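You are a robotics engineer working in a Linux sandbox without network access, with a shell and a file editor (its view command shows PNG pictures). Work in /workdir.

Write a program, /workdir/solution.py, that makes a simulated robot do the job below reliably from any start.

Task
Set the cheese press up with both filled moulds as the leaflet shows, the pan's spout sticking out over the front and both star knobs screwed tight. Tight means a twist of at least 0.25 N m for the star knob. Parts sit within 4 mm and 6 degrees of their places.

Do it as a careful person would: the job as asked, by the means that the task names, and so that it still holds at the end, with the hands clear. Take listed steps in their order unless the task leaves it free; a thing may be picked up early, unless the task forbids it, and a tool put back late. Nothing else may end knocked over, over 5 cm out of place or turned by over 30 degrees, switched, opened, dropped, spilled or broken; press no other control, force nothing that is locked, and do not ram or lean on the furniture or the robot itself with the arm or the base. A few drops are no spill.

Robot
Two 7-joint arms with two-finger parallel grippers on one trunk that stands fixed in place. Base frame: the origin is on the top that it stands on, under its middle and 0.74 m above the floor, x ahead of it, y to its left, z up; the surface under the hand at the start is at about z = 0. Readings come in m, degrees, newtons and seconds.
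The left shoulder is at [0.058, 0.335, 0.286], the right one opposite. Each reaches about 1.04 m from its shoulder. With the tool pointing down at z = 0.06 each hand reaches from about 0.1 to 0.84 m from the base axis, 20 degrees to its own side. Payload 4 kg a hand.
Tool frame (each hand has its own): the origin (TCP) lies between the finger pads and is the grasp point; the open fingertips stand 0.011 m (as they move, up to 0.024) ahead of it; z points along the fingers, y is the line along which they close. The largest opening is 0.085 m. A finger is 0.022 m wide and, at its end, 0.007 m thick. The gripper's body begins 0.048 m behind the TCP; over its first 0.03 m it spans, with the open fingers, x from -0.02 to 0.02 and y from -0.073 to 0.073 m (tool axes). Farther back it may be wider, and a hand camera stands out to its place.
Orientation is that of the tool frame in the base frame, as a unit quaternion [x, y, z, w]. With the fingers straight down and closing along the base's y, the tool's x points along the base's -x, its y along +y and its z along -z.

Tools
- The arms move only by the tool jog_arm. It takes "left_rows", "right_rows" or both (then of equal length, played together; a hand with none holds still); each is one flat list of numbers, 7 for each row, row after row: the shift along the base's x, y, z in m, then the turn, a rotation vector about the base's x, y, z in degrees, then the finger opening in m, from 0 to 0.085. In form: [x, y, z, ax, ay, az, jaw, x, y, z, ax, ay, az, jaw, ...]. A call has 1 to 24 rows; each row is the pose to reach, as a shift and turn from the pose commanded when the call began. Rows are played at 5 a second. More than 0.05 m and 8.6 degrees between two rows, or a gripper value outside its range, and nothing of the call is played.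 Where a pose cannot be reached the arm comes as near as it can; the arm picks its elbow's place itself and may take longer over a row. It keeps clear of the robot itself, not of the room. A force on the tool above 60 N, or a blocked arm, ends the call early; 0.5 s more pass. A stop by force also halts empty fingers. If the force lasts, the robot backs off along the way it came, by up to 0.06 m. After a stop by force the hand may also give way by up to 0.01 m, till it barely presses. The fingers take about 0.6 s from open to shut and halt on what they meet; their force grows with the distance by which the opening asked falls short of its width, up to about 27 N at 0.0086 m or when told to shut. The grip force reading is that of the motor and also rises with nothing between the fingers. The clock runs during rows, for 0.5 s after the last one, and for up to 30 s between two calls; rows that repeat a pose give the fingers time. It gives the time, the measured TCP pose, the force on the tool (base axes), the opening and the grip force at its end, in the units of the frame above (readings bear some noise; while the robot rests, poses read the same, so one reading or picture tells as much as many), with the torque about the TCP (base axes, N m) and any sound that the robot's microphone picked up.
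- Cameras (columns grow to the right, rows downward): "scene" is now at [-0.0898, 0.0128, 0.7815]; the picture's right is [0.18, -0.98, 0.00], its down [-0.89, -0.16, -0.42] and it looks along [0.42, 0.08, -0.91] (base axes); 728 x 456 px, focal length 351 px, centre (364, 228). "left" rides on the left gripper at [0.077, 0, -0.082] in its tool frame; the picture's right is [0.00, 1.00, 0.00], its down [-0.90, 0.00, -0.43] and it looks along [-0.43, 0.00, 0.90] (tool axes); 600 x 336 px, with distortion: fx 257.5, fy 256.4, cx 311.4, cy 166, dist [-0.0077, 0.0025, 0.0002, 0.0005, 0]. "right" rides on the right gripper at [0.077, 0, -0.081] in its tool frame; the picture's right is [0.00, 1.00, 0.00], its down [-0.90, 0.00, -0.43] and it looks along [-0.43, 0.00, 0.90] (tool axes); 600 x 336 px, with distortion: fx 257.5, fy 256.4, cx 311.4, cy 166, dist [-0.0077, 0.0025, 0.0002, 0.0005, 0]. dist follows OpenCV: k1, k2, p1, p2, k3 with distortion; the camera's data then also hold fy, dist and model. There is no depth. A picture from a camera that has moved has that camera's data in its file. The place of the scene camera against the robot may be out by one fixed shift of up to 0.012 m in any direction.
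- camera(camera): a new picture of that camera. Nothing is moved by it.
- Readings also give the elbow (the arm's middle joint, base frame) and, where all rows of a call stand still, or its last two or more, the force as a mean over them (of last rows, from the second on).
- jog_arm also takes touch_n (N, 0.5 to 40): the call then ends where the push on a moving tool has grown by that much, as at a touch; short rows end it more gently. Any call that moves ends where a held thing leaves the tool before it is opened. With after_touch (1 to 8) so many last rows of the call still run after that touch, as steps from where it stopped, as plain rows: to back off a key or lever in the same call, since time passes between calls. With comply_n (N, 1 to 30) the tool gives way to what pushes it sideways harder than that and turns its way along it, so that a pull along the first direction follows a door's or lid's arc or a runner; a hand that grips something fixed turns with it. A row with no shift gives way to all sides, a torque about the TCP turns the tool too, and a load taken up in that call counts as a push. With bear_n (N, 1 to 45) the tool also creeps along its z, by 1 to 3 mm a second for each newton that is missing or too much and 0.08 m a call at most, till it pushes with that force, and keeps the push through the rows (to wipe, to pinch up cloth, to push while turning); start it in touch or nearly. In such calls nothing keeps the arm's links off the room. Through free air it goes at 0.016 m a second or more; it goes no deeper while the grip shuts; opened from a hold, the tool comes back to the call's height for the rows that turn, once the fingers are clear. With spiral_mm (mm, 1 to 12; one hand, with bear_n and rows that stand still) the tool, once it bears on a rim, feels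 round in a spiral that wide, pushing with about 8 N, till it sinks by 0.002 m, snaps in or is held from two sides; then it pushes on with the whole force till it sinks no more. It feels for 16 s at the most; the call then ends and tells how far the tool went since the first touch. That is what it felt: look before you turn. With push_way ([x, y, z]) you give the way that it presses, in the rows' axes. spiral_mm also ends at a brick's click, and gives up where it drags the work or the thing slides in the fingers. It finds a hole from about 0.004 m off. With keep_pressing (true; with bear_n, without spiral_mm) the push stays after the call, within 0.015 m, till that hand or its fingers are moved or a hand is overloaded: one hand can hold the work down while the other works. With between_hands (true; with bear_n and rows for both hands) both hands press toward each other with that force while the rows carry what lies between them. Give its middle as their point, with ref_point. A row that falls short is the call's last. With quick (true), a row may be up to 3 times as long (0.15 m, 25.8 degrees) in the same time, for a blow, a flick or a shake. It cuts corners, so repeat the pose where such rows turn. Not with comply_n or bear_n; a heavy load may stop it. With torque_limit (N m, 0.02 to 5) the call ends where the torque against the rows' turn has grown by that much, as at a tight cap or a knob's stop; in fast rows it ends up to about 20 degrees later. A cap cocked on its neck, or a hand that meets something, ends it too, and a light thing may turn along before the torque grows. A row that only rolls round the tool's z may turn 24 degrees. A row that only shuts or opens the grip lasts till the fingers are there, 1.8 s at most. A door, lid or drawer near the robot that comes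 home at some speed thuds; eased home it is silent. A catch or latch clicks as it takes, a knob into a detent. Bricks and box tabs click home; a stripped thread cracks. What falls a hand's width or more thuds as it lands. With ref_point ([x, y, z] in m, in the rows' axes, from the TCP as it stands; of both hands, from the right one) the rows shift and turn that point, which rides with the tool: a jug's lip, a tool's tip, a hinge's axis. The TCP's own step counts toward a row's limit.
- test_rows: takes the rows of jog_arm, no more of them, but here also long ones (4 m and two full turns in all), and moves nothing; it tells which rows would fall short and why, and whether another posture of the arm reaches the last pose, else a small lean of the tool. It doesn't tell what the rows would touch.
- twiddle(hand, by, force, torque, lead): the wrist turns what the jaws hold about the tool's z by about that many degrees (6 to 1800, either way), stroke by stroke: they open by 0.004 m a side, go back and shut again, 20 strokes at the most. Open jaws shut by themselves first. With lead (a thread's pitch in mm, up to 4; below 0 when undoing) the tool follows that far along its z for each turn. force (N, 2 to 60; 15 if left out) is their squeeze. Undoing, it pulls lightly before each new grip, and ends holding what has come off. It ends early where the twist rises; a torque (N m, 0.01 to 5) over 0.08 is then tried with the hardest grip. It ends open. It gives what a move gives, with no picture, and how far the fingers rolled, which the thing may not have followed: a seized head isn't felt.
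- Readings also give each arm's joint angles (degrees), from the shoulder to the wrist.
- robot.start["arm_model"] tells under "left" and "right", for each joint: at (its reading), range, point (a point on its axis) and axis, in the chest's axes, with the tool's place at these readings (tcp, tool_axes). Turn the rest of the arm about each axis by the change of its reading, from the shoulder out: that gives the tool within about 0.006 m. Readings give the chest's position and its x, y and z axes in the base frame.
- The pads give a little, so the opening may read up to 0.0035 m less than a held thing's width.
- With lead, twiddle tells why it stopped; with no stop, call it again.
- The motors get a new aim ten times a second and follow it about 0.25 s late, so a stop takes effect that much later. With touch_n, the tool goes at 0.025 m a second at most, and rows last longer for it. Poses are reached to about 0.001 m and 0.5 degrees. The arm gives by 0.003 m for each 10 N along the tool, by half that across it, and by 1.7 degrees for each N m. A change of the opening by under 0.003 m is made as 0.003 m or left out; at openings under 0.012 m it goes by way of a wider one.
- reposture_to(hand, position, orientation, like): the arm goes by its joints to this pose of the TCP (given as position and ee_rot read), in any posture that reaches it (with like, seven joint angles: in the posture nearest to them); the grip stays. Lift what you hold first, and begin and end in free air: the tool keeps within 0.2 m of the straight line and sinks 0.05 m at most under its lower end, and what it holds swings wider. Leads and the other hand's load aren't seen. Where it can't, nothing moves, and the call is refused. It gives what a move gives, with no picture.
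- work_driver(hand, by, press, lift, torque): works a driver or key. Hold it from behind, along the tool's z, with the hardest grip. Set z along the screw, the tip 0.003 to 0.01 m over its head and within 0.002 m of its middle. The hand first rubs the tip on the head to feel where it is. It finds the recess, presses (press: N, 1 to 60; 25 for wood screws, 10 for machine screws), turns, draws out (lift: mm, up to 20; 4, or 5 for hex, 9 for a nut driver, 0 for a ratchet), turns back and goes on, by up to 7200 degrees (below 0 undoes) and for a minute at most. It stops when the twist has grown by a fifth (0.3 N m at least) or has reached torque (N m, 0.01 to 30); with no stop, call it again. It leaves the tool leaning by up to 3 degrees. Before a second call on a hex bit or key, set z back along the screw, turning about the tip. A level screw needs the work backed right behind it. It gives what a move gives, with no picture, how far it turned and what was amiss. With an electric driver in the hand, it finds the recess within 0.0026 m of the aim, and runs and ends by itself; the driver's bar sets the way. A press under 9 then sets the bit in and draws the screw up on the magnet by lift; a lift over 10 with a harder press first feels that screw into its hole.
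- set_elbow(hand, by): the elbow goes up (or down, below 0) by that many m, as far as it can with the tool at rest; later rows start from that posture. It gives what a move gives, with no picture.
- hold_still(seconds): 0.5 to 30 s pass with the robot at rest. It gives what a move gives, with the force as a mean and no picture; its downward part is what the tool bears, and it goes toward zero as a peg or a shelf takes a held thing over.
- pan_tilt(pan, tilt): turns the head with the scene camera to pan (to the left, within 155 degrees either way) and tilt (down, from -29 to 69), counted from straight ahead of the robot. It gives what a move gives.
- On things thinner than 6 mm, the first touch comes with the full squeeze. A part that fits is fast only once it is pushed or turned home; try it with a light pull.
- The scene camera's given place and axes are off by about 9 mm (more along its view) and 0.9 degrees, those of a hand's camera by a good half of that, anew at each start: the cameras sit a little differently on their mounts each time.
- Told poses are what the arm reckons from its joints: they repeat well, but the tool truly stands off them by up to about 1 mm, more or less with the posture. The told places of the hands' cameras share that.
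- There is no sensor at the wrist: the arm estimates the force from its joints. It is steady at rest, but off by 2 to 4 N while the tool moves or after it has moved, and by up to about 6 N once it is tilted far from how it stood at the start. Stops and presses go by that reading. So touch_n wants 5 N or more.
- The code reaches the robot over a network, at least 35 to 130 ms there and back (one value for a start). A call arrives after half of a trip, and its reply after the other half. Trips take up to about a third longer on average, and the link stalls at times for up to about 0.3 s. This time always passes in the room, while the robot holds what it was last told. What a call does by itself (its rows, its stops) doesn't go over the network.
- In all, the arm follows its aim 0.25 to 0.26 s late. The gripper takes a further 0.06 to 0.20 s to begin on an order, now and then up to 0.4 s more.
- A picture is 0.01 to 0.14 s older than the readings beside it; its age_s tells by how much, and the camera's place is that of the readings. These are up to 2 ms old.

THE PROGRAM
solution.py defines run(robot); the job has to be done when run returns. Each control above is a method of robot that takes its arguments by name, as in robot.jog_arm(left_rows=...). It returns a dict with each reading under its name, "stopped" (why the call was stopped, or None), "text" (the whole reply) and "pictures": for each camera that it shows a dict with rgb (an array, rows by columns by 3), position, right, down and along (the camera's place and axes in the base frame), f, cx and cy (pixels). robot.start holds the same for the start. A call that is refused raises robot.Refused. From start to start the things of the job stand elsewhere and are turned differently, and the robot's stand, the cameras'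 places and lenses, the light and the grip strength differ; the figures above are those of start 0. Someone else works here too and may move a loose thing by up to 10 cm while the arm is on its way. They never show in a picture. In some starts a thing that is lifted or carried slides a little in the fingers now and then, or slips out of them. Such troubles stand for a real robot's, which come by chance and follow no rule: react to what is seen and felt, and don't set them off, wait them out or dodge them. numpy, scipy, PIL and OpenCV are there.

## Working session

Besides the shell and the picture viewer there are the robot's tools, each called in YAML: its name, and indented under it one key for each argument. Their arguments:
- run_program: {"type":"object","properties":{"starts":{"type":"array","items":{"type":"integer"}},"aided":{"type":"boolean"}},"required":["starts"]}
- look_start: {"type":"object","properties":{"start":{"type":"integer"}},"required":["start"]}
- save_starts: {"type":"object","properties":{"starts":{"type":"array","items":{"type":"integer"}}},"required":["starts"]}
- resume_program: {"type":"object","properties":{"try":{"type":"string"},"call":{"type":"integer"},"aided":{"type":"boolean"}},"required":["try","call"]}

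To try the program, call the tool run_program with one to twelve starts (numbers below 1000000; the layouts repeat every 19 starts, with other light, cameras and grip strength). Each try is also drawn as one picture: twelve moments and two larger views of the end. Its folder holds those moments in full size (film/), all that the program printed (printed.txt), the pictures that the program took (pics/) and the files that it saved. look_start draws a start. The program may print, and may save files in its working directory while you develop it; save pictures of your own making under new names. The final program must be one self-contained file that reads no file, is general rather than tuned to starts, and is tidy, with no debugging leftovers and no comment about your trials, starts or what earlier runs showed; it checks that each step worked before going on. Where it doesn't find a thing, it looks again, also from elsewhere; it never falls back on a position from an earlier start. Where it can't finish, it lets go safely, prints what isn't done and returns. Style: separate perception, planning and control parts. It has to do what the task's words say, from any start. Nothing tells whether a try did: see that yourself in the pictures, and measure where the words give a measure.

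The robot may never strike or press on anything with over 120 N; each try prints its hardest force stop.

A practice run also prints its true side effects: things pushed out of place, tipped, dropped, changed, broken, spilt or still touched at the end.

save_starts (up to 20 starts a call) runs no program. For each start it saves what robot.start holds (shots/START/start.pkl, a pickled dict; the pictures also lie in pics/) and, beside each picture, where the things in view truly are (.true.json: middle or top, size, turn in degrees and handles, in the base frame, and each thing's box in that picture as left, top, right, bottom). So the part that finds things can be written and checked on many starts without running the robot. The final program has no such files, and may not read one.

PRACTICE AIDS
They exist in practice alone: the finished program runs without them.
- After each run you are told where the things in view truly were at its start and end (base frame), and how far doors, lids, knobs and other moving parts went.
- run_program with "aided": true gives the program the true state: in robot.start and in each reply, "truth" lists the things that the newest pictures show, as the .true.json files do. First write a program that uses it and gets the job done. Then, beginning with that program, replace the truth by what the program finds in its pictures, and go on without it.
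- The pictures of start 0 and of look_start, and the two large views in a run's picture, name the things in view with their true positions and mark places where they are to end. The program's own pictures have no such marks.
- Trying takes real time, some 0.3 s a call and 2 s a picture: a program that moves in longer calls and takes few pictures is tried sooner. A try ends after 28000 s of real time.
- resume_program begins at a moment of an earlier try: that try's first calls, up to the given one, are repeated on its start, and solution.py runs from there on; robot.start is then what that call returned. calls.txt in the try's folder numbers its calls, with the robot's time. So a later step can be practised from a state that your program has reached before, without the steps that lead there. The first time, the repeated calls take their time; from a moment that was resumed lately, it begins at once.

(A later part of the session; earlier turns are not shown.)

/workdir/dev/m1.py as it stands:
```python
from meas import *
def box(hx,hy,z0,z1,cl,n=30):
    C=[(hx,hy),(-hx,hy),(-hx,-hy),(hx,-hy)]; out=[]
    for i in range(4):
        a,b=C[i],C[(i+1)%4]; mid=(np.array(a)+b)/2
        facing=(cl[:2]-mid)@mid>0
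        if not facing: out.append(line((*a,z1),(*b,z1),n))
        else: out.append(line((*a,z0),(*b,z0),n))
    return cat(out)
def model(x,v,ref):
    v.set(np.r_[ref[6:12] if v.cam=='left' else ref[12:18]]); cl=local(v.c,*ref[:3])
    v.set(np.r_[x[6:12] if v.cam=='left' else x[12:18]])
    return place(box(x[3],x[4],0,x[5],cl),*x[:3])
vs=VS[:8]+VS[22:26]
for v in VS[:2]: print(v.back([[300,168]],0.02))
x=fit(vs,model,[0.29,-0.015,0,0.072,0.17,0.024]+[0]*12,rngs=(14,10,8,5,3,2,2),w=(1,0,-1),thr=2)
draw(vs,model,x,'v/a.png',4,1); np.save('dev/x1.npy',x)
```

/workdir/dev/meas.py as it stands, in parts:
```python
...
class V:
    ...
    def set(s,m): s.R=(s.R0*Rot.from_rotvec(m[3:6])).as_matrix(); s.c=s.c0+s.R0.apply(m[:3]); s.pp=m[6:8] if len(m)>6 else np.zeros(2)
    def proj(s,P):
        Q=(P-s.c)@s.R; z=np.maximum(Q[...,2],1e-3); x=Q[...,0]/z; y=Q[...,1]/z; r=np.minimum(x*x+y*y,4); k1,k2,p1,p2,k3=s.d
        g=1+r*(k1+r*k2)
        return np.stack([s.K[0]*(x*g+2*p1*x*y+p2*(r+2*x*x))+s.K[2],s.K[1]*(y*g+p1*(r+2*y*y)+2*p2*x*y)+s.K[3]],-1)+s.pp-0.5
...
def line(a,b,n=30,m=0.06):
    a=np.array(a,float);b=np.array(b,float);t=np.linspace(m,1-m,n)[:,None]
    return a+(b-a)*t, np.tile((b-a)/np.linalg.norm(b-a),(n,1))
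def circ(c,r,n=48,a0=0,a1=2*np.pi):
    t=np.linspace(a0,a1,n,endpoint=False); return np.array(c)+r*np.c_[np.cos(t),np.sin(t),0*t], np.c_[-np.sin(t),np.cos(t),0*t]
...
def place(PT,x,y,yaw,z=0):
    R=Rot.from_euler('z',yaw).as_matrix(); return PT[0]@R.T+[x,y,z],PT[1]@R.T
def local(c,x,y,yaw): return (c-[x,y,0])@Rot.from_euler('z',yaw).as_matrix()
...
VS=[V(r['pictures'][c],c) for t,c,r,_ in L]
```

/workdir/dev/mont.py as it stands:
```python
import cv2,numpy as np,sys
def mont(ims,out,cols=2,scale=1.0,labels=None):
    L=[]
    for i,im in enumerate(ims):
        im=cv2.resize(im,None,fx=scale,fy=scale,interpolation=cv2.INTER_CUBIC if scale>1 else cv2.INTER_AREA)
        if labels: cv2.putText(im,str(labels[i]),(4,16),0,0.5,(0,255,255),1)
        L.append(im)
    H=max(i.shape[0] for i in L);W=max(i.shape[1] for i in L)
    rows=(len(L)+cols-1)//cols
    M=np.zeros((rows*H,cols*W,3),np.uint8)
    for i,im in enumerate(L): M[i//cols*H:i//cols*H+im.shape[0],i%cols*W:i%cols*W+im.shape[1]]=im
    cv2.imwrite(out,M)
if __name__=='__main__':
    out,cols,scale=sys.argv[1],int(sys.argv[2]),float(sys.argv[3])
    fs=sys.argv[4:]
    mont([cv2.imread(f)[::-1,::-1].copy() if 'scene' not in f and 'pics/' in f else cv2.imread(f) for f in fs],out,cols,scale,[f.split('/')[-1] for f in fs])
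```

View /workdir/v/a.png

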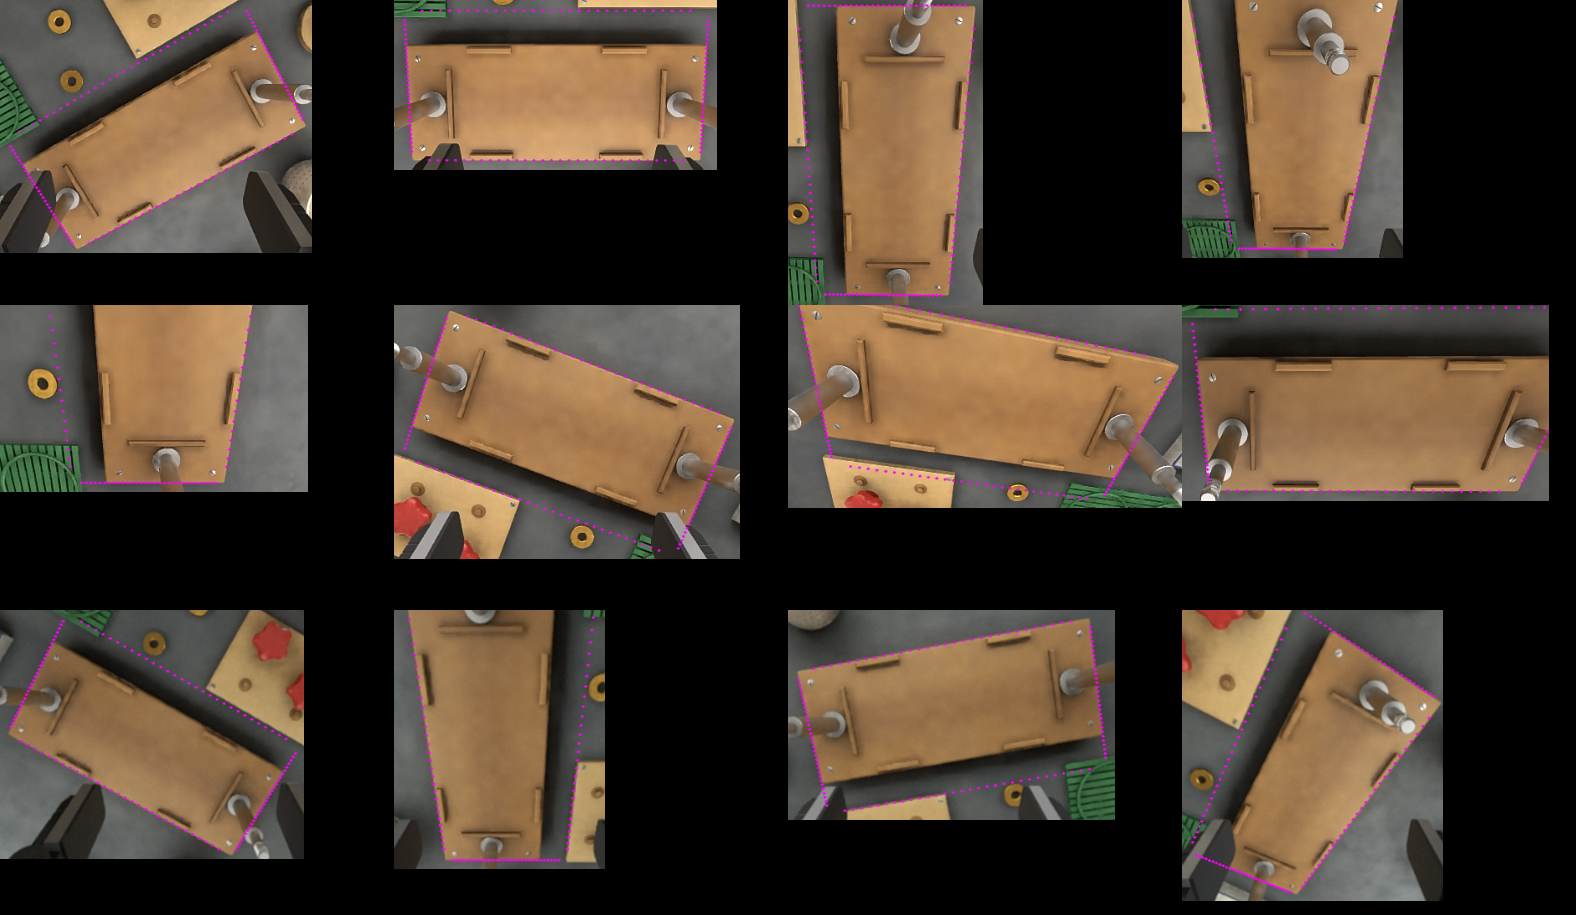

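```bash
cd /workdir; sed -i 's/\[0.29,-0.015,0,0.072,0.17,0.024\]+\[0\]\*12/[0.265,0.0,0,0.068,0.17,0.028]+list(np.load("dev\/x1.npy")[6:])/' dev/m1.py; python3 dev/m1.py
cat > dev/m2.py <<'EOF'
from meas import *
np.set_printoptions(suppress=True,linewidth=150)
x=np.load('dev/x1.npy')
for v in VS: v.set(x[6:12] if v.cam=='left' else x[12:18] if v.cam=='right' else np.zeros(6))
def rect(v,cx,cy,z,hx,hy,res=0.0004):
    xs=np.arange(hx,-hx,-res)+cx; ys=np.arange(hy,-hy,-res)+cy
    P=np.stack(np.broadcast_arrays(xs[:,None],ys[None],z),-1); uv=v.proj(P).astype(np.float32)
    return cv2.remap(v.rgb[:,:,::-1].copy(),uv[...,0],uv[...,1],cv2.INTER_CUBIC)
def vert(v,cx,cy,z0,z1,hw,res=0.00025):
    d=np.array([cx,cy])-v.c[:2]; d/=np.linalg.norm(d); t=np.array([d[1],-d[0]])
    s=np.arange(-hw,hw,res); z=np.arange(z1,z0,-res)
    P=np.stack(np.broadcast_arrays(cx+s[None]*t[0],cy+s[None]*t[1],z[:,None]),-1); uv=v.proj(P).astype(np.float32)
    im=cv2.remap(v.rgb[:,:,::-1].copy(),uv[...,0],uv[...,1],cv2.INTER_CUBIC)
    for k in range(int(np.ceil(z0*100)),int(z1*100)+1):
        r=int((z1-k/100)/res); cv2.line(im,(0,r),(14,r),(0,255,255)); cv2.putText(im,str(k*10),(0,r-2),0,0.35,(0,255,255))
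    for k in range(-int(hw*200),int(hw*200)+1):
        c=int((hw+k/200)/res); cv2.line(im,(c,0),(c,8 if k%2 else 14),(0,255,255))
    return im
if __name__=='__main__':
    im=rect(VS[1],x[0],x[1],x[5],0.08,0.18)
    for k in range(-17,18): cv2.line(im,(450+k*25,0),(450+k*25,8 if k%5 else 16),(0,255,255))
    for k in range(-7,8): cv2.line(im,(0,200+k*25),(8 if k%5 else 16,200+k*25),(0,255,255))
    cv2.imwrite('v/a.png',im)
    mont([vert(VS[i],x[0],0.145,0.02,0.18,0.025) for i in (6,7,8,9,4)]+[vert(VS[i],x[0],-0.145,0.02,0.18,0.025) for i in (5,6,3)],'v/b.png',8)
EOF
python3 dev/m2.py
```

```text
[[0.31331476 0.00856085 0.02      ]]
[[0.28105039 0.01203879 0.02      ]]
n 1100 med 0.151 
 x [ 2.6473e+02 -1.5000e-01 -1.5100e+00  6.7640e+01  1.6938e+02  2.9210e+01
 -1.1800e+00 -5.4700e+00  1.4500e+00 -1.1800e+00 -4.8200e+00 -2.6900e+00
  3.0700e+00  2.3300e+00 -7.9100e+00 -1.2800e+00 -9.2700e+00  6.4000e+00] 
 sd [0.03 0.03 0.41 0.04 0.07 0.14 0.15 0.16 0.16 0.46 0.4  0.37 0.26 0.26
 0.18 0.71 0.69 0.58]
```

View /workdir/v/a.png

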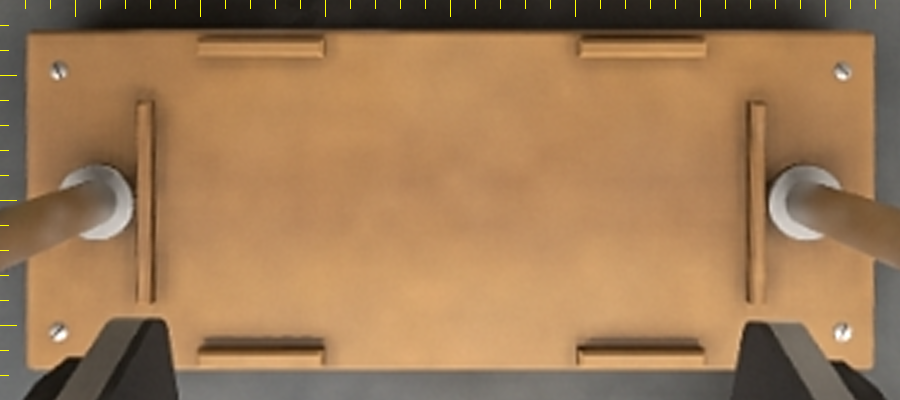

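View /workdir/v/b.png

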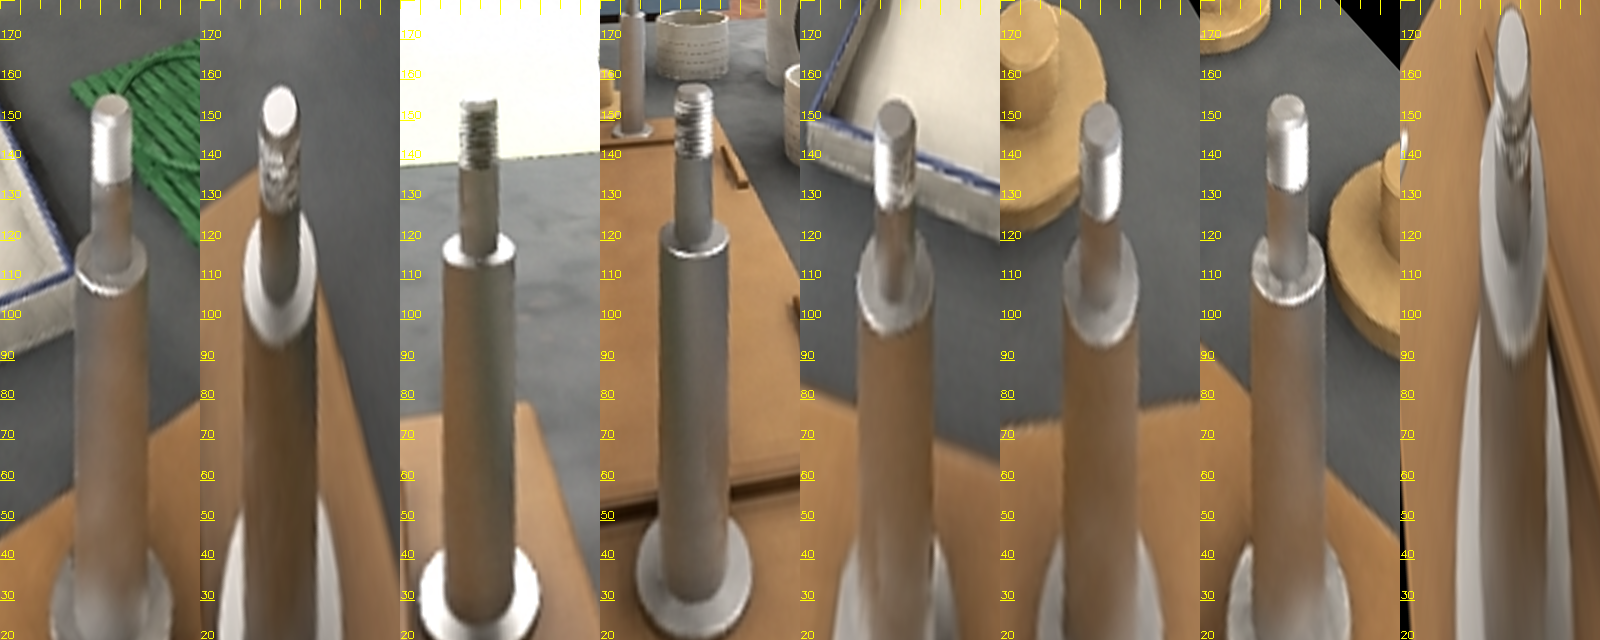

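```bash
cd /workdir; cat > dev/m3.py <<'EOF'
from m2 import *
x1=x
def sil(c,r,z0,z1,cam,n=12):
    d=cam[:2]-c; D=np.linalg.norm(d); a=np.arctan2(d[1],d[0]); b=np.arccos(min(r/D,1))
    return cat([line((*(c+r*np.array([np.cos(a+s*b),np.sin(a+s*b)])),z0),(*(c+r*np.array([np.cos(a+s*b),np.sin(a+s*b)])),z1),n) for s in (1,-1)])
def far(c,r,z,cam,n=16,half=1.3,near=False):
    d=cam[:2]-c[:2]; a=np.arctan2(d[1],d[0])+(0 if near else np.pi); return circ((c[0],c[1],z),r,n,a-half,a+half)
print('posts: x,y1,y2,rs,zs,rr,zt,rt')
def m(x,v,ref):
    o=[]
    for c in (np.array([x[0],x[1]]),np.array([x[0],x[2]])):
        o+=[sil(c,x[3],0.06,0.112,v.c),sil(c,x[5],0.125,0.152,v.c),far(c,x[3],x[4],v.c,near=True),far(c,x[7],x[6],v.c)]
    return cat(o)
vs=[VS[i] for i in (0,1,2,4,5,6,7,8,9,22,23,24)]
fit(vs,m,[0.265,0.14,-0.14,0.009,0.117,0.005,0.155,0.0048],rngs=(4,3,2,2))
print('beam: x,y,yaw,hl,hw,h,holeoff,holer')
def m(x,v,ref):
    cl=local(v.c,*ref[:3]); o=[circ((s*x[6],0,x[5]),x[7],20) for s in (1,-1)]
    C=[(x[3],x[4]),(-x[3],x[4]),(-x[3],-x[4]),(x[3],-x[4])]
    o+=[line((*C[i],x[5]),(*C[(i+1)%4],x[5]),30 if i%2==0 else 10) for i in range(4)]
    return place(cat(o),*x[:3])
fit([VS[i] for i in (14,15,6)],m,[0.597,0.243,np.radians(105),0.165,0.02,0.022,0.14,0.006],rngs=(4,3,2,2))
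print('washer: x,y,x2,y2,ro,ri,h')
def m(x,v,ref): return cat([circ((*c,x[6]),r,32) for c in (x[:2],x[2:4]) for r in (x[4],x[5])])
xx=fit([VS[i] for i in (19,21,4,2)],m,[0.47,0.037,0.396,0.064,0.0145,0.0058,0.006],rngs=(3,2,2,2),w=(1,0.5,-1))
print('grid: x,y,yaw,hl,hw,h,ringoff,ro,ri,zr')
def m(x,v,ref):
    o=[circ((s*x[6],0,x[9]),r,40) for s in (1,-1) for r in (x[7],x[8])]
    C=[(x[3],x[4]),(-x[3],x[4]),(-x[3],-x[4]),(x[3],-x[4])]
    o+=[line((*C[i],x[5]),(*C[(i+1)%4],x[5]),30) for i in range(4)]
    return place(cat(o),*x[:3])
xg=fit([VS[i] for i in (10,11,12,13,18)],m,[0.419,0.244,np.radians(-91),0.1115,0.0515,0.008,0.055,0.047,0.044,0.011],rngs=(3,2,2,2))
print('mould: x,y,ro,ri,h,zc')
def m(x,v,ref): return cat([circ((*x[:2],x[4]),x[2]),circ((*x[:2],x[4]),x[3]),far(x[:2],x[3],x[5],v.c,half=0.8)])
fit([VS[i] for i in (28,29,30,31)],m,[0.181,-0.385,0.042,0.039,0.062,0.04],rngs=(4,3,2,2))
fit([VS[i] for i in (2,3,7)],m,[0.102,-0.147,0.042,0.039,0.062,0.04],rngs=(4,3,2,2))
print('follower: x,y,r,h,rk,hk')
def m(x,v,ref): return cat([circ((*x[:2],x[3]),x[2]),circ((*x[:2],x[5]),x[4],24)])
fit([VS[i] for i in (26,27)],m,[0.47,-0.324,0.0375,0.01,0.014,0.04],rngs=(4,3,2,2))
fit([VS[i] for i in (29,30,31,5,6)],m,[0.291,-0.262,0.0375,0.01,0.014,0.04],rngs=(4,3,2,2))
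def tick(im,res):
    H,W=im.shape[:2]
    for k in range(-30,31):
        c=int(W/2+k*0.005/res); cv2.line(im,(c,0),(c,6 if k%2 else 12),(0,255,255)); r=int(H/2+k*0.005/res); cv2.line(im,(0,r),(6 if k%2 else 12,r),(0,255,255))
    return im
mont([tick(rect(VS[10],0.419,0.244,0.03,0.06,0.06,0.0003),0.0003),tick(rect(VS[13],0.419,0.244,0.03,0.06,0.06,0.0003),0.0003),tick(rect(VS[20],0.464,-0.07,0.034,0.03,0.03,0.00015),0.00015),tick(rect(VS[19],0.47,0.037,0.006,0.02,0.02,0.0001),0.0001),
 vert(VS[27],0.47,-0.324,-0.03,0.07,0.05),vert(VS[8],0.102,-0.147,-0.02,0.08,0.05),vert(VS[9],0.464,-0.07,-0.02,0.08,0.05),vert(VS[12],0.419,0.244,-0.02,0.08,0.05)],'v/a.png',4)
EOF
python3 dev/m3.py
```

```text
posts: x,y1,y2,rs,zs,rr,zt,rt
n 1454 med 0.354 
 x [ 264.85  139.51 -139.85    8.86  118.54    4.89  156.15    4.28] 
 sd [0.02 0.03 0.03 0.02 0.06 0.02 0.08 0.07]
beam: x,y,yaw,hl,hw,h,holeoff,holer
n 255 med 0.218 
 x [ 596.92  242.81 1836.73  164.74   19.86   22.1   139.86    5.92] 
 sd [0.04 0.06 0.37 0.06 0.04 0.09 0.07 0.05]
washer: x,y,x2,y2,ro,ri,h
n 456 med 0.294 
 x [469.22  37.01 395.09  63.53  14.87   5.51   6.17] 
 sd [0.04 0.04 0.05 0.05 0.03 0.04 0.07]
grid: x,y,yaw,hl,hw,h,ringoff,ro,ri,zr
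n 1044 med 0.321 
 x [  419.17   243.13 -1583.68   111.73    51.64     5.53    56.17    47.13    44.81    10.15] 
 sd [0.02 0.02 0.29 0.03 0.03 0.03 0.02 0.03 0.02 0.03]
mould: x,y,ro,ri,h,zc
n 435 med 0.363 
 x [ 180.62 -385.44   41.9    38.38   62.27   37.96] 
 sd [0.17 0.04 0.06 0.05 0.12 0.19]
n 239 med 0.139 
 x [ 101.37 -147.08   41.84   41.83   61.89   34.85] 
 sd [0.07 0.07 0.05 0.05 0.08 0.18]
follower: x,y,r,h,rk,hk
n 134 med 0.208 
 x [ 468.88 -324.52   37.07   12.83   14.9    40.13] 
 sd [0.04 0.05 0.04 0.07 0.04 0.07]
n 333 med 0.218 
 x [ 289.99 -261.61   37.44   11.73   15.04   39.33] 
 sd [0.03 0.03 0.03 0.05 0.04 0.06]
```

View /workdir/v/a.png

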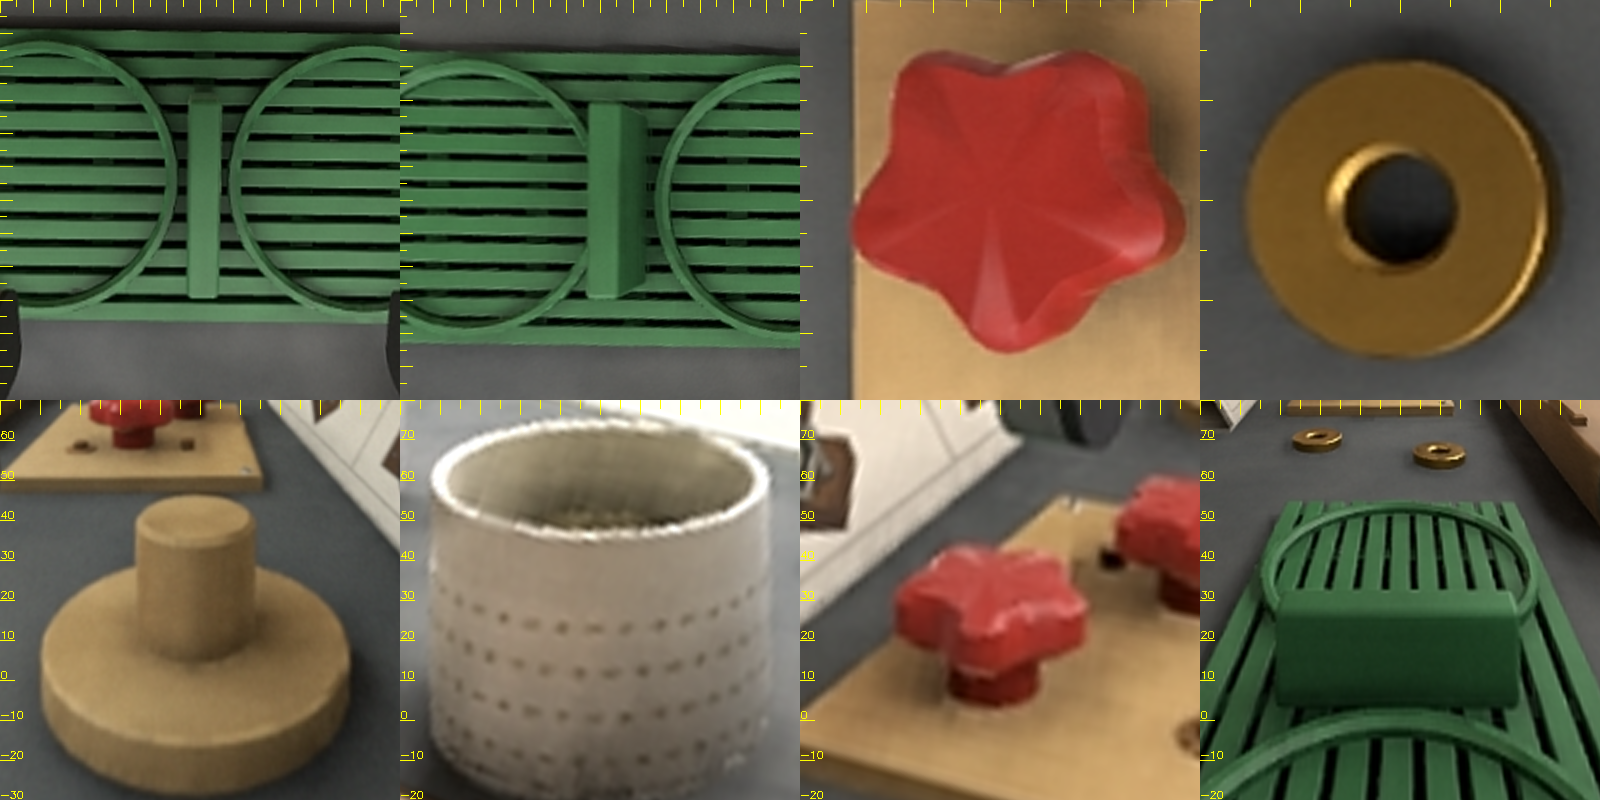

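```bash
cd /workdir; cat > dev/base.py <<'EOF'
import numpy as np, pickle
from scipy.spatial.transform import Rotation as Rot
np.set_printoptions(suppress=True,linewidth=170)
DOWN = Rot.from_quat([0,1,0,0])
def ori(yaw=0, pitch=0):
    return Rot.from_euler('z',yaw,degrees=True)*Rot.from_euler('y',-pitch,degrees=True)*DOWN
def tip(w): return 0.011+np.sqrt(0.057**2-(w/2-0.005)**2)-0.043
class R:
    def __init__(s, robot, yp=None):
        s.r=robot; s.last=robot.start
        if 'left_position' not in s.last: s.last=robot.hold_still(seconds=0.5)
        s.jaw={'left':0.085,'right':0.085}; s.log=[]
        s.yp=yp or {'left':(0,0),'right':(0,0)}; s.cmd={h:s.pose(h) for h in s.yp}
    def pose(s,h): return np.array(s.last[h+'_position']), Rot.from_quat(s.last[h+'_ee_rot'])
    def show(s,h,p,q,tag):
        p1,q1=s.pose(h)
        print(h[0],tag,np.round(p1*1000,1),'e',((p1-p)*1000).round(1),(q1*q.inv()).as_rotvec(degrees=True).round(1),'F',s.last[h+'_ft_force'],'M',s.last[h+'_moment'],'w',s.last[h+'_gripper_width'],s.last[h+'_grip_force'],s.last['stopped'] or '',[(k,v) for k,v in s.last.items() if 'sound' in k or 'heard' in k] or '')
    def go(s,h,p=None,yaw=None,pitch=None,jaw=None,step=0.04,astep=7.5,tag=None,**kw):
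        p0,q0=s.cmd[h]; y0,t0=s.yp[h]
        p=p0 if p is None else np.array(p,float); yaw=y0 if yaw is None else yaw; pitch=t0 if pitch is None else pitch
        if jaw is not None: s.jaw[h]=jaw
        n=max(1,int(np.ceil(max(np.linalg.norm(p-p0)/step,np.hypot(yaw-y0,pitch-t0)/astep))))
        W=[(p0+(p-p0)*i/n,ori(y0+(yaw-y0)*i/n,t0+(pitch-t0)*i/n)) for i in range(1,n+1)]
        for k in range(0,n,20):
            pa,qa=s.cmd[h]; rows=[]
            for pw,qw in W[k:k+20]: rows+=list(pw-pa)+list((qw*qa.inv()).as_rotvec(degrees=True))+[s.jaw[h]]
            s.last=s.r.jog_arm(**{h+'_rows':[float(x) for x in rows]},**kw)
            s.cmd[h]=(pw,qw)
            if s.last['stopped']: s.cmd[h]=s.pose(h); break
        s.yp[h]=(yaw,pitch)
        if tag or s.last['stopped']: s.show(h,p,ori(yaw,pitch),tag)
        return s.last
    def z(s,h,z,**kw): return s.go(h,[*s.cmd[h][0][:2],z],**kw)
    def pic(s,c,tag=''):
        s.last=s.r.hold_still(seconds=0.5)
        r=s.r.camera(camera=c); s.log.append((tag,c,r,s.last)); return r
    def save(s,name): pickle.dump(s.log,open(name,'wb'))
EOF
cat > dev/e3.py <<'EOF'
def run(robot):
    b=R(robot)
    b.go('right',[0.35,-0.4,0.3],-120,0,tag='park')
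    h='left'
    b.go(h,[0.42,0.45,0.15],90,0,jaw=0.04,tag='a')
    p=np.array([0.42,0.45,0.06])
    b.go(h,p,tag='b')
    for d in ([0.0003,0,0],[0.0006,0,0],[0.0009,0,0],[0.0012,0,0],[0.0012,0.001,0],[0,0,0],[0,0,0],[0,0,-0.005],[0,0,-0.01],[0,0,-0.015]):
        b.go(h,p+d,tag='small')
    r=b.z(h,0.015,step=0.004,touch_n=5,tag='table'); print(r['text'][:300])
    b.go(h,tag='zero')
    b.z(h,0.06,tag='up')
    # pan
    yaw=np.radians(-96); u=np.array([np.cos(yaw),np.sin(yaw)]); v=np.array([-u[1],u[0]])
    c=np.array([0.25,0.357])+v*0.014
    g=c+v*0.0545
    b.go(h,[*g,0.09],84,jaw=0.03,tag='pre'); b.pic(h,'pan pre')
    b.z(h,0.006+0.0248,step=0.02,tag='down')
    b.go(h,jaw=0,tag='shut')
    b.z(h,0.08,step=0.02,tag='lift'); b.pic(h,'pan held')
    b.z(h,0.22)
    b.go(h,[0.265+0.0545,0,0.22],90); b.z(h,0.085,tag='hover'); b.pic(h,'pan hover')
    b.z(h,0.055,step=0.003,touch_n=6,tag='place')
    b.go(h,jaw=0.02,tag='open'); b.z(h,0.2); b.pic(h,'pan placed')
    # grid
    b.go(h,[0.419,0.244,0.22],179,jaw=0.035); b.z(h,0.011+0.0248,step=0.02,tag='down'); b.go(h,jaw=0,tag='shut'); b.z(h,0.22,tag='lift'); b.pic(h,'grid held')
    b.go(h,[0.265,0,0.22],180); b.z(h,0.1,tag='hover'); b.pic(h,'grid hover')
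    b.z(h,0.06,step=0.003,touch_n=6,tag='place'); b.go(h,jaw=0.03,tag='open'); b.z(h,0.22); b.pic(h,'grid placed')
    b.go(h,[0.4,0.4,0.3],150)
    # moulds
    h='right'
    for c,tgt,yaw,pitch in (((0.102,-0.147),(0.265,0.056),-100,20),((0.181,-0.385),(0.265,-0.056),-200,25)):
        q=ori(yaw,pitch); yax=q.apply([0,1,0]); zax=q.apply([0,0,1])
        off=-yax*0.0405
        t=np.array([*c,0.047])+off-zax*0.0248+[0,0,0.002]
        b.go(h,t+[0,0,0.15],yaw,pitch,jaw=0.03,tag='over'); b.go(h,t+[0,0,0.05],tag='pre'); b.pic(h,'mould pre')
        b.go(h,t,step=0.02,tag='down'); b.go(h,jaw=0,tag='shut'); b.go(h,t+[0,0,0.05],step=0.02,tag='lift'); b.pic(h,'mould held')
        b.z(h,0.24)
        y2=-90 if tgt[1]>0 else -180; q=ori(y2,pitch); e=np.array([*tgt,0.049+0.039])-q.apply([0,1,0])*0.0405-q.apply([0,0,1])*0.0248
        b.go(h,[e[0],e[1],0.24],y2); b.go(h,e+[0,0,0.02],tag='hover'); b.pic(h,'mould hover')
        b.z(h,e[2]-0.005,step=0.003,touch_n=6,tag='place'); b.go(h,jaw=0.025,tag='open'); b.z(h,0.24); b.pic(h,'mould placed')
    for c,tgt in (((0.47,-0.324),(0.265,0.056)),((0.291,-0.262),(0.265,-0.056))):
        b.go(h,[*c,0.24],-180,0,jaw=0.05); b.z(h,0.02+0.0241,tag='down'); b.go(h,jaw=0,tag='shut'); b.z(h,0.24,tag='lift'); b.pic(h,'fol held')
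        b.go(h,[*tgt,0.24]); b.z(h,0.16,tag='hover'); b.pic(h,'fol hover')
        b.z(h,0.11,step=0.003,touch_n=6,tag='place'); b.go(h,jaw=0.042,tag='open'); b.z(h,0.24); b.pic(h,'fol placed')
    b.go(h,[0.3,-0.3,0.25],-130); b.pic('scene')
    b.save('e3.pkl')
EOF
cat dev/base.py dev/e3.py > solution.py
```

```text
(no output)
```

run_program:
  starts: [0]
  aided: true

```text
start 0: the program ran to its end; ended at 161 s after 121 calls; force stops 0; side effects: none; picture: runs/005_start0/film.png
truly, at the start (base frame, m): whey pan middle [0.25, 0.357, 0.011], turned -96.0 degrees; draining grid middle [0.419, 0.244, 0.015], turned -91.0 degrees; filled cheese mould middle [0.102, -0.147, 0.031], turned -96.0 degrees; wooden follower middle [0.47, -0.324, 0.02], turned -178.0 degrees; thick washer middle [0.47, 0.037, 0.003], turned -53.0 degrees; filled cheese mould middle [0.181, -0.385, 0.031], turned -87.0 degrees; wooden follower middle [0.291, -0.262, 0.02], turned -80.0 degrees; thick washer middle [0.396, 0.064, 0.003], turned 69.0 degrees; press beam middle [0.597, 0.243, 0.011], turned 105.0 degrees; star knob middle [0.464, -0.07, 0.022], turned -90.0 degrees; star knob middle [0.434, -0.14, 0.022], turned -85.0 degrees; leaflet middle [0.636, -0.192, 0.133], turned -87.0 degrees
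truly, at the end (base frame, m): whey pan middle [0.251, 0.001, 0.041], turned -90.0 degrees; draining grid middle [0.266, 0.0, 0.049], turned -90.0 degrees; filled cheese mould middle [0.266, 0.055, 0.071], turned -80.0 degrees; wooden follower middle [0.265, 0.056, 0.098], turned -176.0 degrees; thick washer middle [0.47, 0.037, 0.003], turned -53.0 degrees; filled cheese mould middle [0.265, -0.056, 0.071], turned -61.0 degrees; wooden follower middle [0.264, -0.056, 0.098], turned -79.0 degrees; thick washer middle [0.396, 0.064, 0.003], turned 69.0 degrees; press beam middle [0.597, 0.243, 0.011], turned 105.0 degrees; star knob middle [0.464, -0.07, 0.022], turned -90.0 degrees; star knob middle [0.434, -0.14, 0.022], turned -85.0 degrees; leaflet middle [0.636, -0.192, 0.133], turned -87.0 degrees
 205.  -350.3   71.4] e [ 0.3  0.2 -0.1] [-0.  -0.1 -0.2] F [0.7, 1.6, 1.5] M [0.06, -0.14, 0.05] w 0.0048 24.6  
r lift [ 205.2 -349.9  122.3] e [0.5 0.6 0.8] [-0.  -0.1 -0.2] F [1.2, 1.2, -2.2] M [-0.09, 0.17, -0.07] w 0.0048 24.8  
r hover [275.8 -15.8 130.7] e [ 0.3 -0.3  0.2] [ 0.  -0.  -0.4] F [0.6, 0.8, -1.4] M [0.15, 0.0, -0.03] w 0.0044 24.6  
r place [275.5 -15.4 115.1] e [0.  0.1 9.6] [ 0.  -0.  -0.4] F [1.8, 1.6, -3.3] M [0.04, 0.16, 0.19] w 0.0048 24.4 stopped in row 8 (right hand): the force on the tool changed by as much as was asked; the commanded pose now lies on the row's line, as far along as the tool got 
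r open [276.  -15.8 115.1] e [ 0.5 -0.4  0. ] [ 0.  -0.   0.2] F [0.8, 1.2, 0.1] M [-0.06, 0.0, 0.21] w 0.0248 0.0  
r down [ 470.4 -324.1   43.8] e [ 0.4 -0.1 -0.3] [0.1 0.2 0.2] F [0.5, 1.2, -0.4] M [-0.07, -0.08, 0.07] w 0.05 0.0  
r shut [ 470.4 -324.2   43.9] e [ 0.4 -0.2 -0.2] [0.1 0.1 0.2] F [0.3, 1.2, -0.6] M [-0.08, -0.12, 0.07] w 0.03 26.5  
r lift [ 470.2 -324.   240.3] e [0.2 0.  0.3] [0.1 0.2 0.2] F [0.5, 1.6, -0.7] M [-0.17, 0.09, -0.11] w 0.03 26.8  
r hover [265.6  55.4 159.3] e [ 0.6 -0.6 -0.7] [-0.2 -0.   0.1] F [1.7, 0.3, -1.7] M [0.0, 0.28, -0.03] w 0.03 27.3  
r place [265.7  56.1 121.8] e [ 0.7  0.1 11.8] [-0.1 -0.   0.1] F [0.2, 0.2, 0.2] M [0.07, 0.08, 0.04] w 0.03 26.8 stopped in row 15 (right hand): the force on the tool changed by as much as was asked; the commanded pose now lies on the row's line, as far along as the tool got 
r open [265.7  56.1 121.8] e [0. 0. 0.] [-0.1 -0.   0.1] F [0.3, 0.1, 0.0] M [0.07, 0.06, 0.03] w 0.0424 0.1  
r down [ 289.8 -262.1   43.4] e [-1.2 -0.1 -0.7] [-0.1  0.2  0.1] F [2.4, 1.0, -0.2] M [-0.09, 0.27, 0.03] w 0.0504 0.0  
r shut [ 290.6 -261.9   43.4] e [-0.4  0.1 -0.7] [-0.1  0.1  0.1] F [2.1, 1.2, 0.2] M [-0.08, 0.23, -0.02] w 0.0296 26.8  
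r lift [ 290.6 -261.5  239.8] e [-0.4  0.5 -0.2] [-0.1  0.1  0.1] F [3.6, -0.9, -3.5] M [0.29, 0.5, -0.1] w 0.0296 27.1  
r hover [264.2 -56.6 160.3] e [-0.8 -0.6  0.3] [-0.1 -0.   0.1] F [0.1, 2.7, -1.7] M [-0.22, 0.05, -0.01] w 0.0296 27.0  
r place [264.7 -56.8 121.4] e [-0.3 -0.8 11.4] [-0.1 -0.   0.1] F [2.7, 1.3, 0.5] M [-0.01, 0.29, 0.0] w 0.0296 26.9 stopped in row 15 (right hand): the force on the tool changed by as much as was asked; the commanded pose now lies on the row's line, as far along as the tool got 
r open [264.3 -55.7 121.3] e [-0.4  1.1 -0.1] [-0.1 -0.   0.1] F [1.9, 1.6, -0.3] M [-0.11, 0.16, 0.07] w 0.0424 0.1
```

```bash
cd /workdir; head -48 runs/005_start0/printed.txt | cut -c1-175; cat > dev/showlog.py <<'EOF'
import pickle,sys
sys.path.insert(0,'dev')
from mont import mont
L=pickle.load(open(sys.argv[1],'rb')); cols=int(sys.argv[2]); sc=float(sys.argv[3])
idx=[int(a) for a in sys.argv[4:]] or range(len(L))
mont([L[i][2]['pictures'][L[i][1]]['rgb'][:336,:600,::-1].copy() for i in idx],'v/a.png',cols,sc,[f'{i} {L[i][0]}' for i in idx])
EOF
python3 dev/showlog.py runs/005_start0/e3.pkl 4 0.7 0 1 2 3 4 5 6 7 8 9 10 11 13 14 16 20
```

```text
r park [ 350.2 -400.2  299.9] e [ 0.2 -0.2 -0.1] [ 0.1 -0.1 -0.1] F [1.1, 0.8, -0.5] M [0.05, 0.05, -0.08] w 0.0852 0.0  
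l a [419.9 450.3 149.9] e [-0.1  0.3 -0.1] [-0.1 -0.1  0. ] F [-1.4, -3.7, 2.2] M [0.5, -0.27, -0.01] w 0.0396 0.1  
l b [420.3 449.8  59.1] e [ 0.3 -0.2 -0.9] [-0.1  0.1 -0.2] F [-1.4, -2.1, 1.8] M [0.21, -0.37, -0.18] w 0.0396 0.0  
l small [420.  449.9  59.9] e [-0.3 -0.1 -0.1] [-0.1  0.1 -0.2] F [-2.3, -1.1, 1.2] M [0.15, -0.5, -0.16] w 0.0396 0.1  
l small [420.  449.9  59.9] e [-0.6 -0.1 -0.1] [-0.1  0.1 -0.2] F [-2.3, -1.2, 1.2] M [0.15, -0.5, -0.17] w 0.0396 0.2  
l small [421.1 449.9  59.9] e [ 0.2 -0.1 -0.1] [-0.1  0.1 -0.2] F [-1.9, -3.5, 1.4] M [0.5, -0.35, -0.01] w 0.0396 0.0  
l small [421.1 450.   59.9] e [-0.1  0.  -0.1] [-0.1  0.1 -0.2] F [-1.9, -3.5, 1.4] M [0.49, -0.36, 0.0] w 0.0396 0.1  
l small [420.9 450.9  59.9] e [-0.3 -0.1 -0.1] [-0.1  0.1 -0.2] F [-1.9, -1.6, 1.5] M [0.21, -0.39, -0.01] w 0.0396 0.1  
l small [420.2 449.7  60. ] e [ 0.2 -0.3  0. ] [-0.1  0.1 -0.2] F [-1.4, -3.6, 0.9] M [0.48, -0.21, 0.05] w 0.04 0.1  
l small [420.2 449.7  60. ] e [ 0.2 -0.3  0. ] [-0.1  0.1 -0.2] F [-1.4, -3.6, 1.0] M [0.48, -0.21, 0.07] w 0.04 0.1  
l small [419.5 450.2  54.7] e [-0.5  0.2 -0.3] [-0.1  0.1 -0.2] F [0.2, -1.2, 0.0] M [0.17, 0.07, -0.04] w 0.0396 0.0  
l small [420.4 450.3  49.5] e [ 0.4  0.3 -0.5] [-0.1  0.1 -0.2] F [-1.0, -4.0, 1.3] M [0.38, -0.01, 0.0] w 0.0396 0.1  
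l small [419.8 450.   45. ] e [-0.2  0.   0. ] [-0.1  0.1 -0.2] F [-3.7, -2.2, 1.9] M [0.25, -0.6, -0.08] w 0.0396 0.1  
l table [419.9 450.2  22.6] e [-0.1  0.2  7.6] [-0.1  0.1 -0.2] F [-0.7, -2.3, 0.1] M [0.29, -0.06, -0.01] w 0.0396 0.1 stopped in row 8 (left hand): the force on the tool cha
time_s: 18.3
left_position: [0.4199, 0.4502, 0.0226]
left_ee_rot: [-0.706, 0.708, 0.0, -0.001]
left_ft_force: [-0.7, -2.3, 0.1]
left_moment: [0.29, -0.06, -0.01]
left_gripper_width: 0.0396
left_grip_force: 0.1
left_joint angles: [-35.3, 40.2, -23.4, 118.6, 33.3, 27.7, 76.9]
left_elbow: [0.2769, 0.49
l zero [420.1 450.2  22.6] e [0.2 0.  0. ] [-0.1  0.1 -0.2] F [-0.7, -2.2, -0.3] M [0.29, -0.07, -0.03] w 0.0396 0.0  
l up [420.1 449.9  60. ] e [ 0.2 -0.3  0. ] [-0.2  0.  -0.2] F [-0.2, -3.1, 2.0] M [0.44, 0.0, -0.09] w 0.0396 0.0  
l pre [317.9 349.6  90. ] e [-0.2 -0.2  0. ] [ 0.4 -0.1  0.3] F [-1.8, -1.1, 2.1] M [0.3, -0.02, -0.03] w 0.0296 0.0  
l down [317.9 349.3  30.7] e [-0.2 -0.5 -0.1] [0.2 0.3 0.3] F [-2.7, -0.2, 2.3] M [-0.07, -0.47, 0.1] w 0.0296 0.0  
l shut [318.1 349.2  30.9] e [-0.  -0.6  0.1] [0.1 0.1 0.2] F [-3.3, 0.4, 2.0] M [-0.37, -0.58, -0.04] w 0.0028 22.3  
l lift [318.5 349.6  80.6] e [ 0.4 -0.2  0.6] [ 0.1 -0.1  0.3] F [-0.6, -1.8, 0.4] M [0.21, -0.29, -0.11] w 0.0028 22.6  
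l hover [319.8  -0.3  84.3] e [ 0.3 -0.3 -0.7] [ 0.2 -0.   0.2] F [-1.3, -3.0, 0.2] M [0.46, -0.38, -0.01] w 0.0028 22.6  
l place [319.6  -0.   60.9] e [ 0.1 -0.   5.9] [0.2 0.1 0.2] F [-0.9, -2.0, 1.5] M [0.23, -0.03, -0.05] w 0.0028 23.3 stopped in row 10 (left hand): the force on the tool chan
l open [319.6  -0.   61. ] e [0.  0.  0.1] [-0.3  0.   0.2] F [0.2, -1.9, 3.5] M [0.34, 0.1, -0.09] w 0.02 0.1  
l down [418.9 243.6  35.1] e [-0.1 -0.4 -0.7] [-0. -0. -0.] F [-1.3, -2.9, 2.0] M [0.33, -0.09, 0.29] w 0.0348 0.1  
l shut [418.7 243.2  36.1] e [-0.3 -0.8  0.3] [-0. -0. -0.] F [-0.6, -2.4, 3.3] M [0.37, -0.05, 0.05] w 0.01 26.9  
l lift [418.6 243.3 220.6] e [-0.4 -0.7  0.6] [-0.1 -0.1 -0. ] F [-2.6, -2.7, 0.2] M [0.35, -0.43, -0.03] w 0.01 26.3  
l hover [264.9  -0.4 100.2] e [-0.1 -0.4  0.2] [-0.1 -0.5 -0.2] F [-1.4, -3.9, 2.1] M [0.59, -0.22, -0.08] w 0.01 26.9  
l place [265.1  -0.7  69.9] e [ 0.1 -0.7  9.9] [-0.  -0.1 -0.3] F [-1.4, -2.4, 1.1] M [0.22, -0.33, 0.07] w 0.01 26.8 stopped in row 13 (left hand): the force on the tool chan
l open [265.1  -0.7  69.9] e [0. 0. 0.] [-0.  -0.1  0.2] F [0.4, -1.4, 0.9] M [0.18, 0.0, 0.0] w 0.0304 0.1  
r over [  63.8 -131.9  222. ] e [ 0.2 -0.3 -0.3] [-0.1 -0.1  0.1] F [1.3, 0.1, 0.0] M [0.05, 0.13, -0.14] w 0.0296 0.2  
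r pre [  63.9 -131.9  121.9] e [ 0.3 -0.3 -0.4] [-0.3  0.1  0.1] F [2.9, -0.1, -0.5] M [0.02, 0.43, -0.16] w 0.0296 0.0  
r down [  63.9 -131.9   71.6] e [ 0.3 -0.3 -0.7] [-0.1  0.1  0.2] F [-0.4, 0.7, 1.6] M [0.17, -0.19, -0.07] w 0.0296 0.1  
r shut [  64.  -131.8   71.7] e [ 0.4 -0.2 -0.6] [0.1 0.1 0.2] F [1.1, 1.5, 1.2] M [-0.01, -0.01, -0.05] w 0.0048 24.7  
r lift [  63.3 -131.3  122.5] e [-0.3  0.3  0.2] [-0.   0.2  0.2] F [1.6, -0.8, -2.4] M [0.32, 0.41, -0.21] w 0.0048 25.0  
r hover [224.5  64.8 131.5] e [-0.   0.3  0.2] [-0.   0.   0.2] F [0.9, 0.4, -1.9] M [0.09, 0.15, 0.0] w 0.0048 24.7  
r place [224.4  64.3 115.5] e [-0.1 -0.2  9.2] [-0.   0.   0.2] F [0.9, 0.7, -0.3] M [0.14, 0.31, -0.06] w 0.0048 25.3 stopped in row 7 (right hand): the force on the tool cha
r open [224.7  64.8 115.8] e [0.3 0.5 0.3] [ 0.   0.1 -0.1] F [0.9, -1.2, -0.7] M [0.26, 0.14, -0.09] w 0.0248 0.1  
r over [ 205.7 -350.2  221.5] e [1.  0.3 0. ] [-0.1 -0.1 -0. ] F [1.4, 4.3, -1.7] M [-0.35, 0.46, 0.3] w 0.03 0.1  
r pre [ 205.3 -350.4  121.4] e [ 0.6  0.1 -0.1] [-0.1 -0.1 -0.1] F [1.9, 1.9, -0.1] M [-0.13, 0.18, 0.0] w 0.03 0.0  
```

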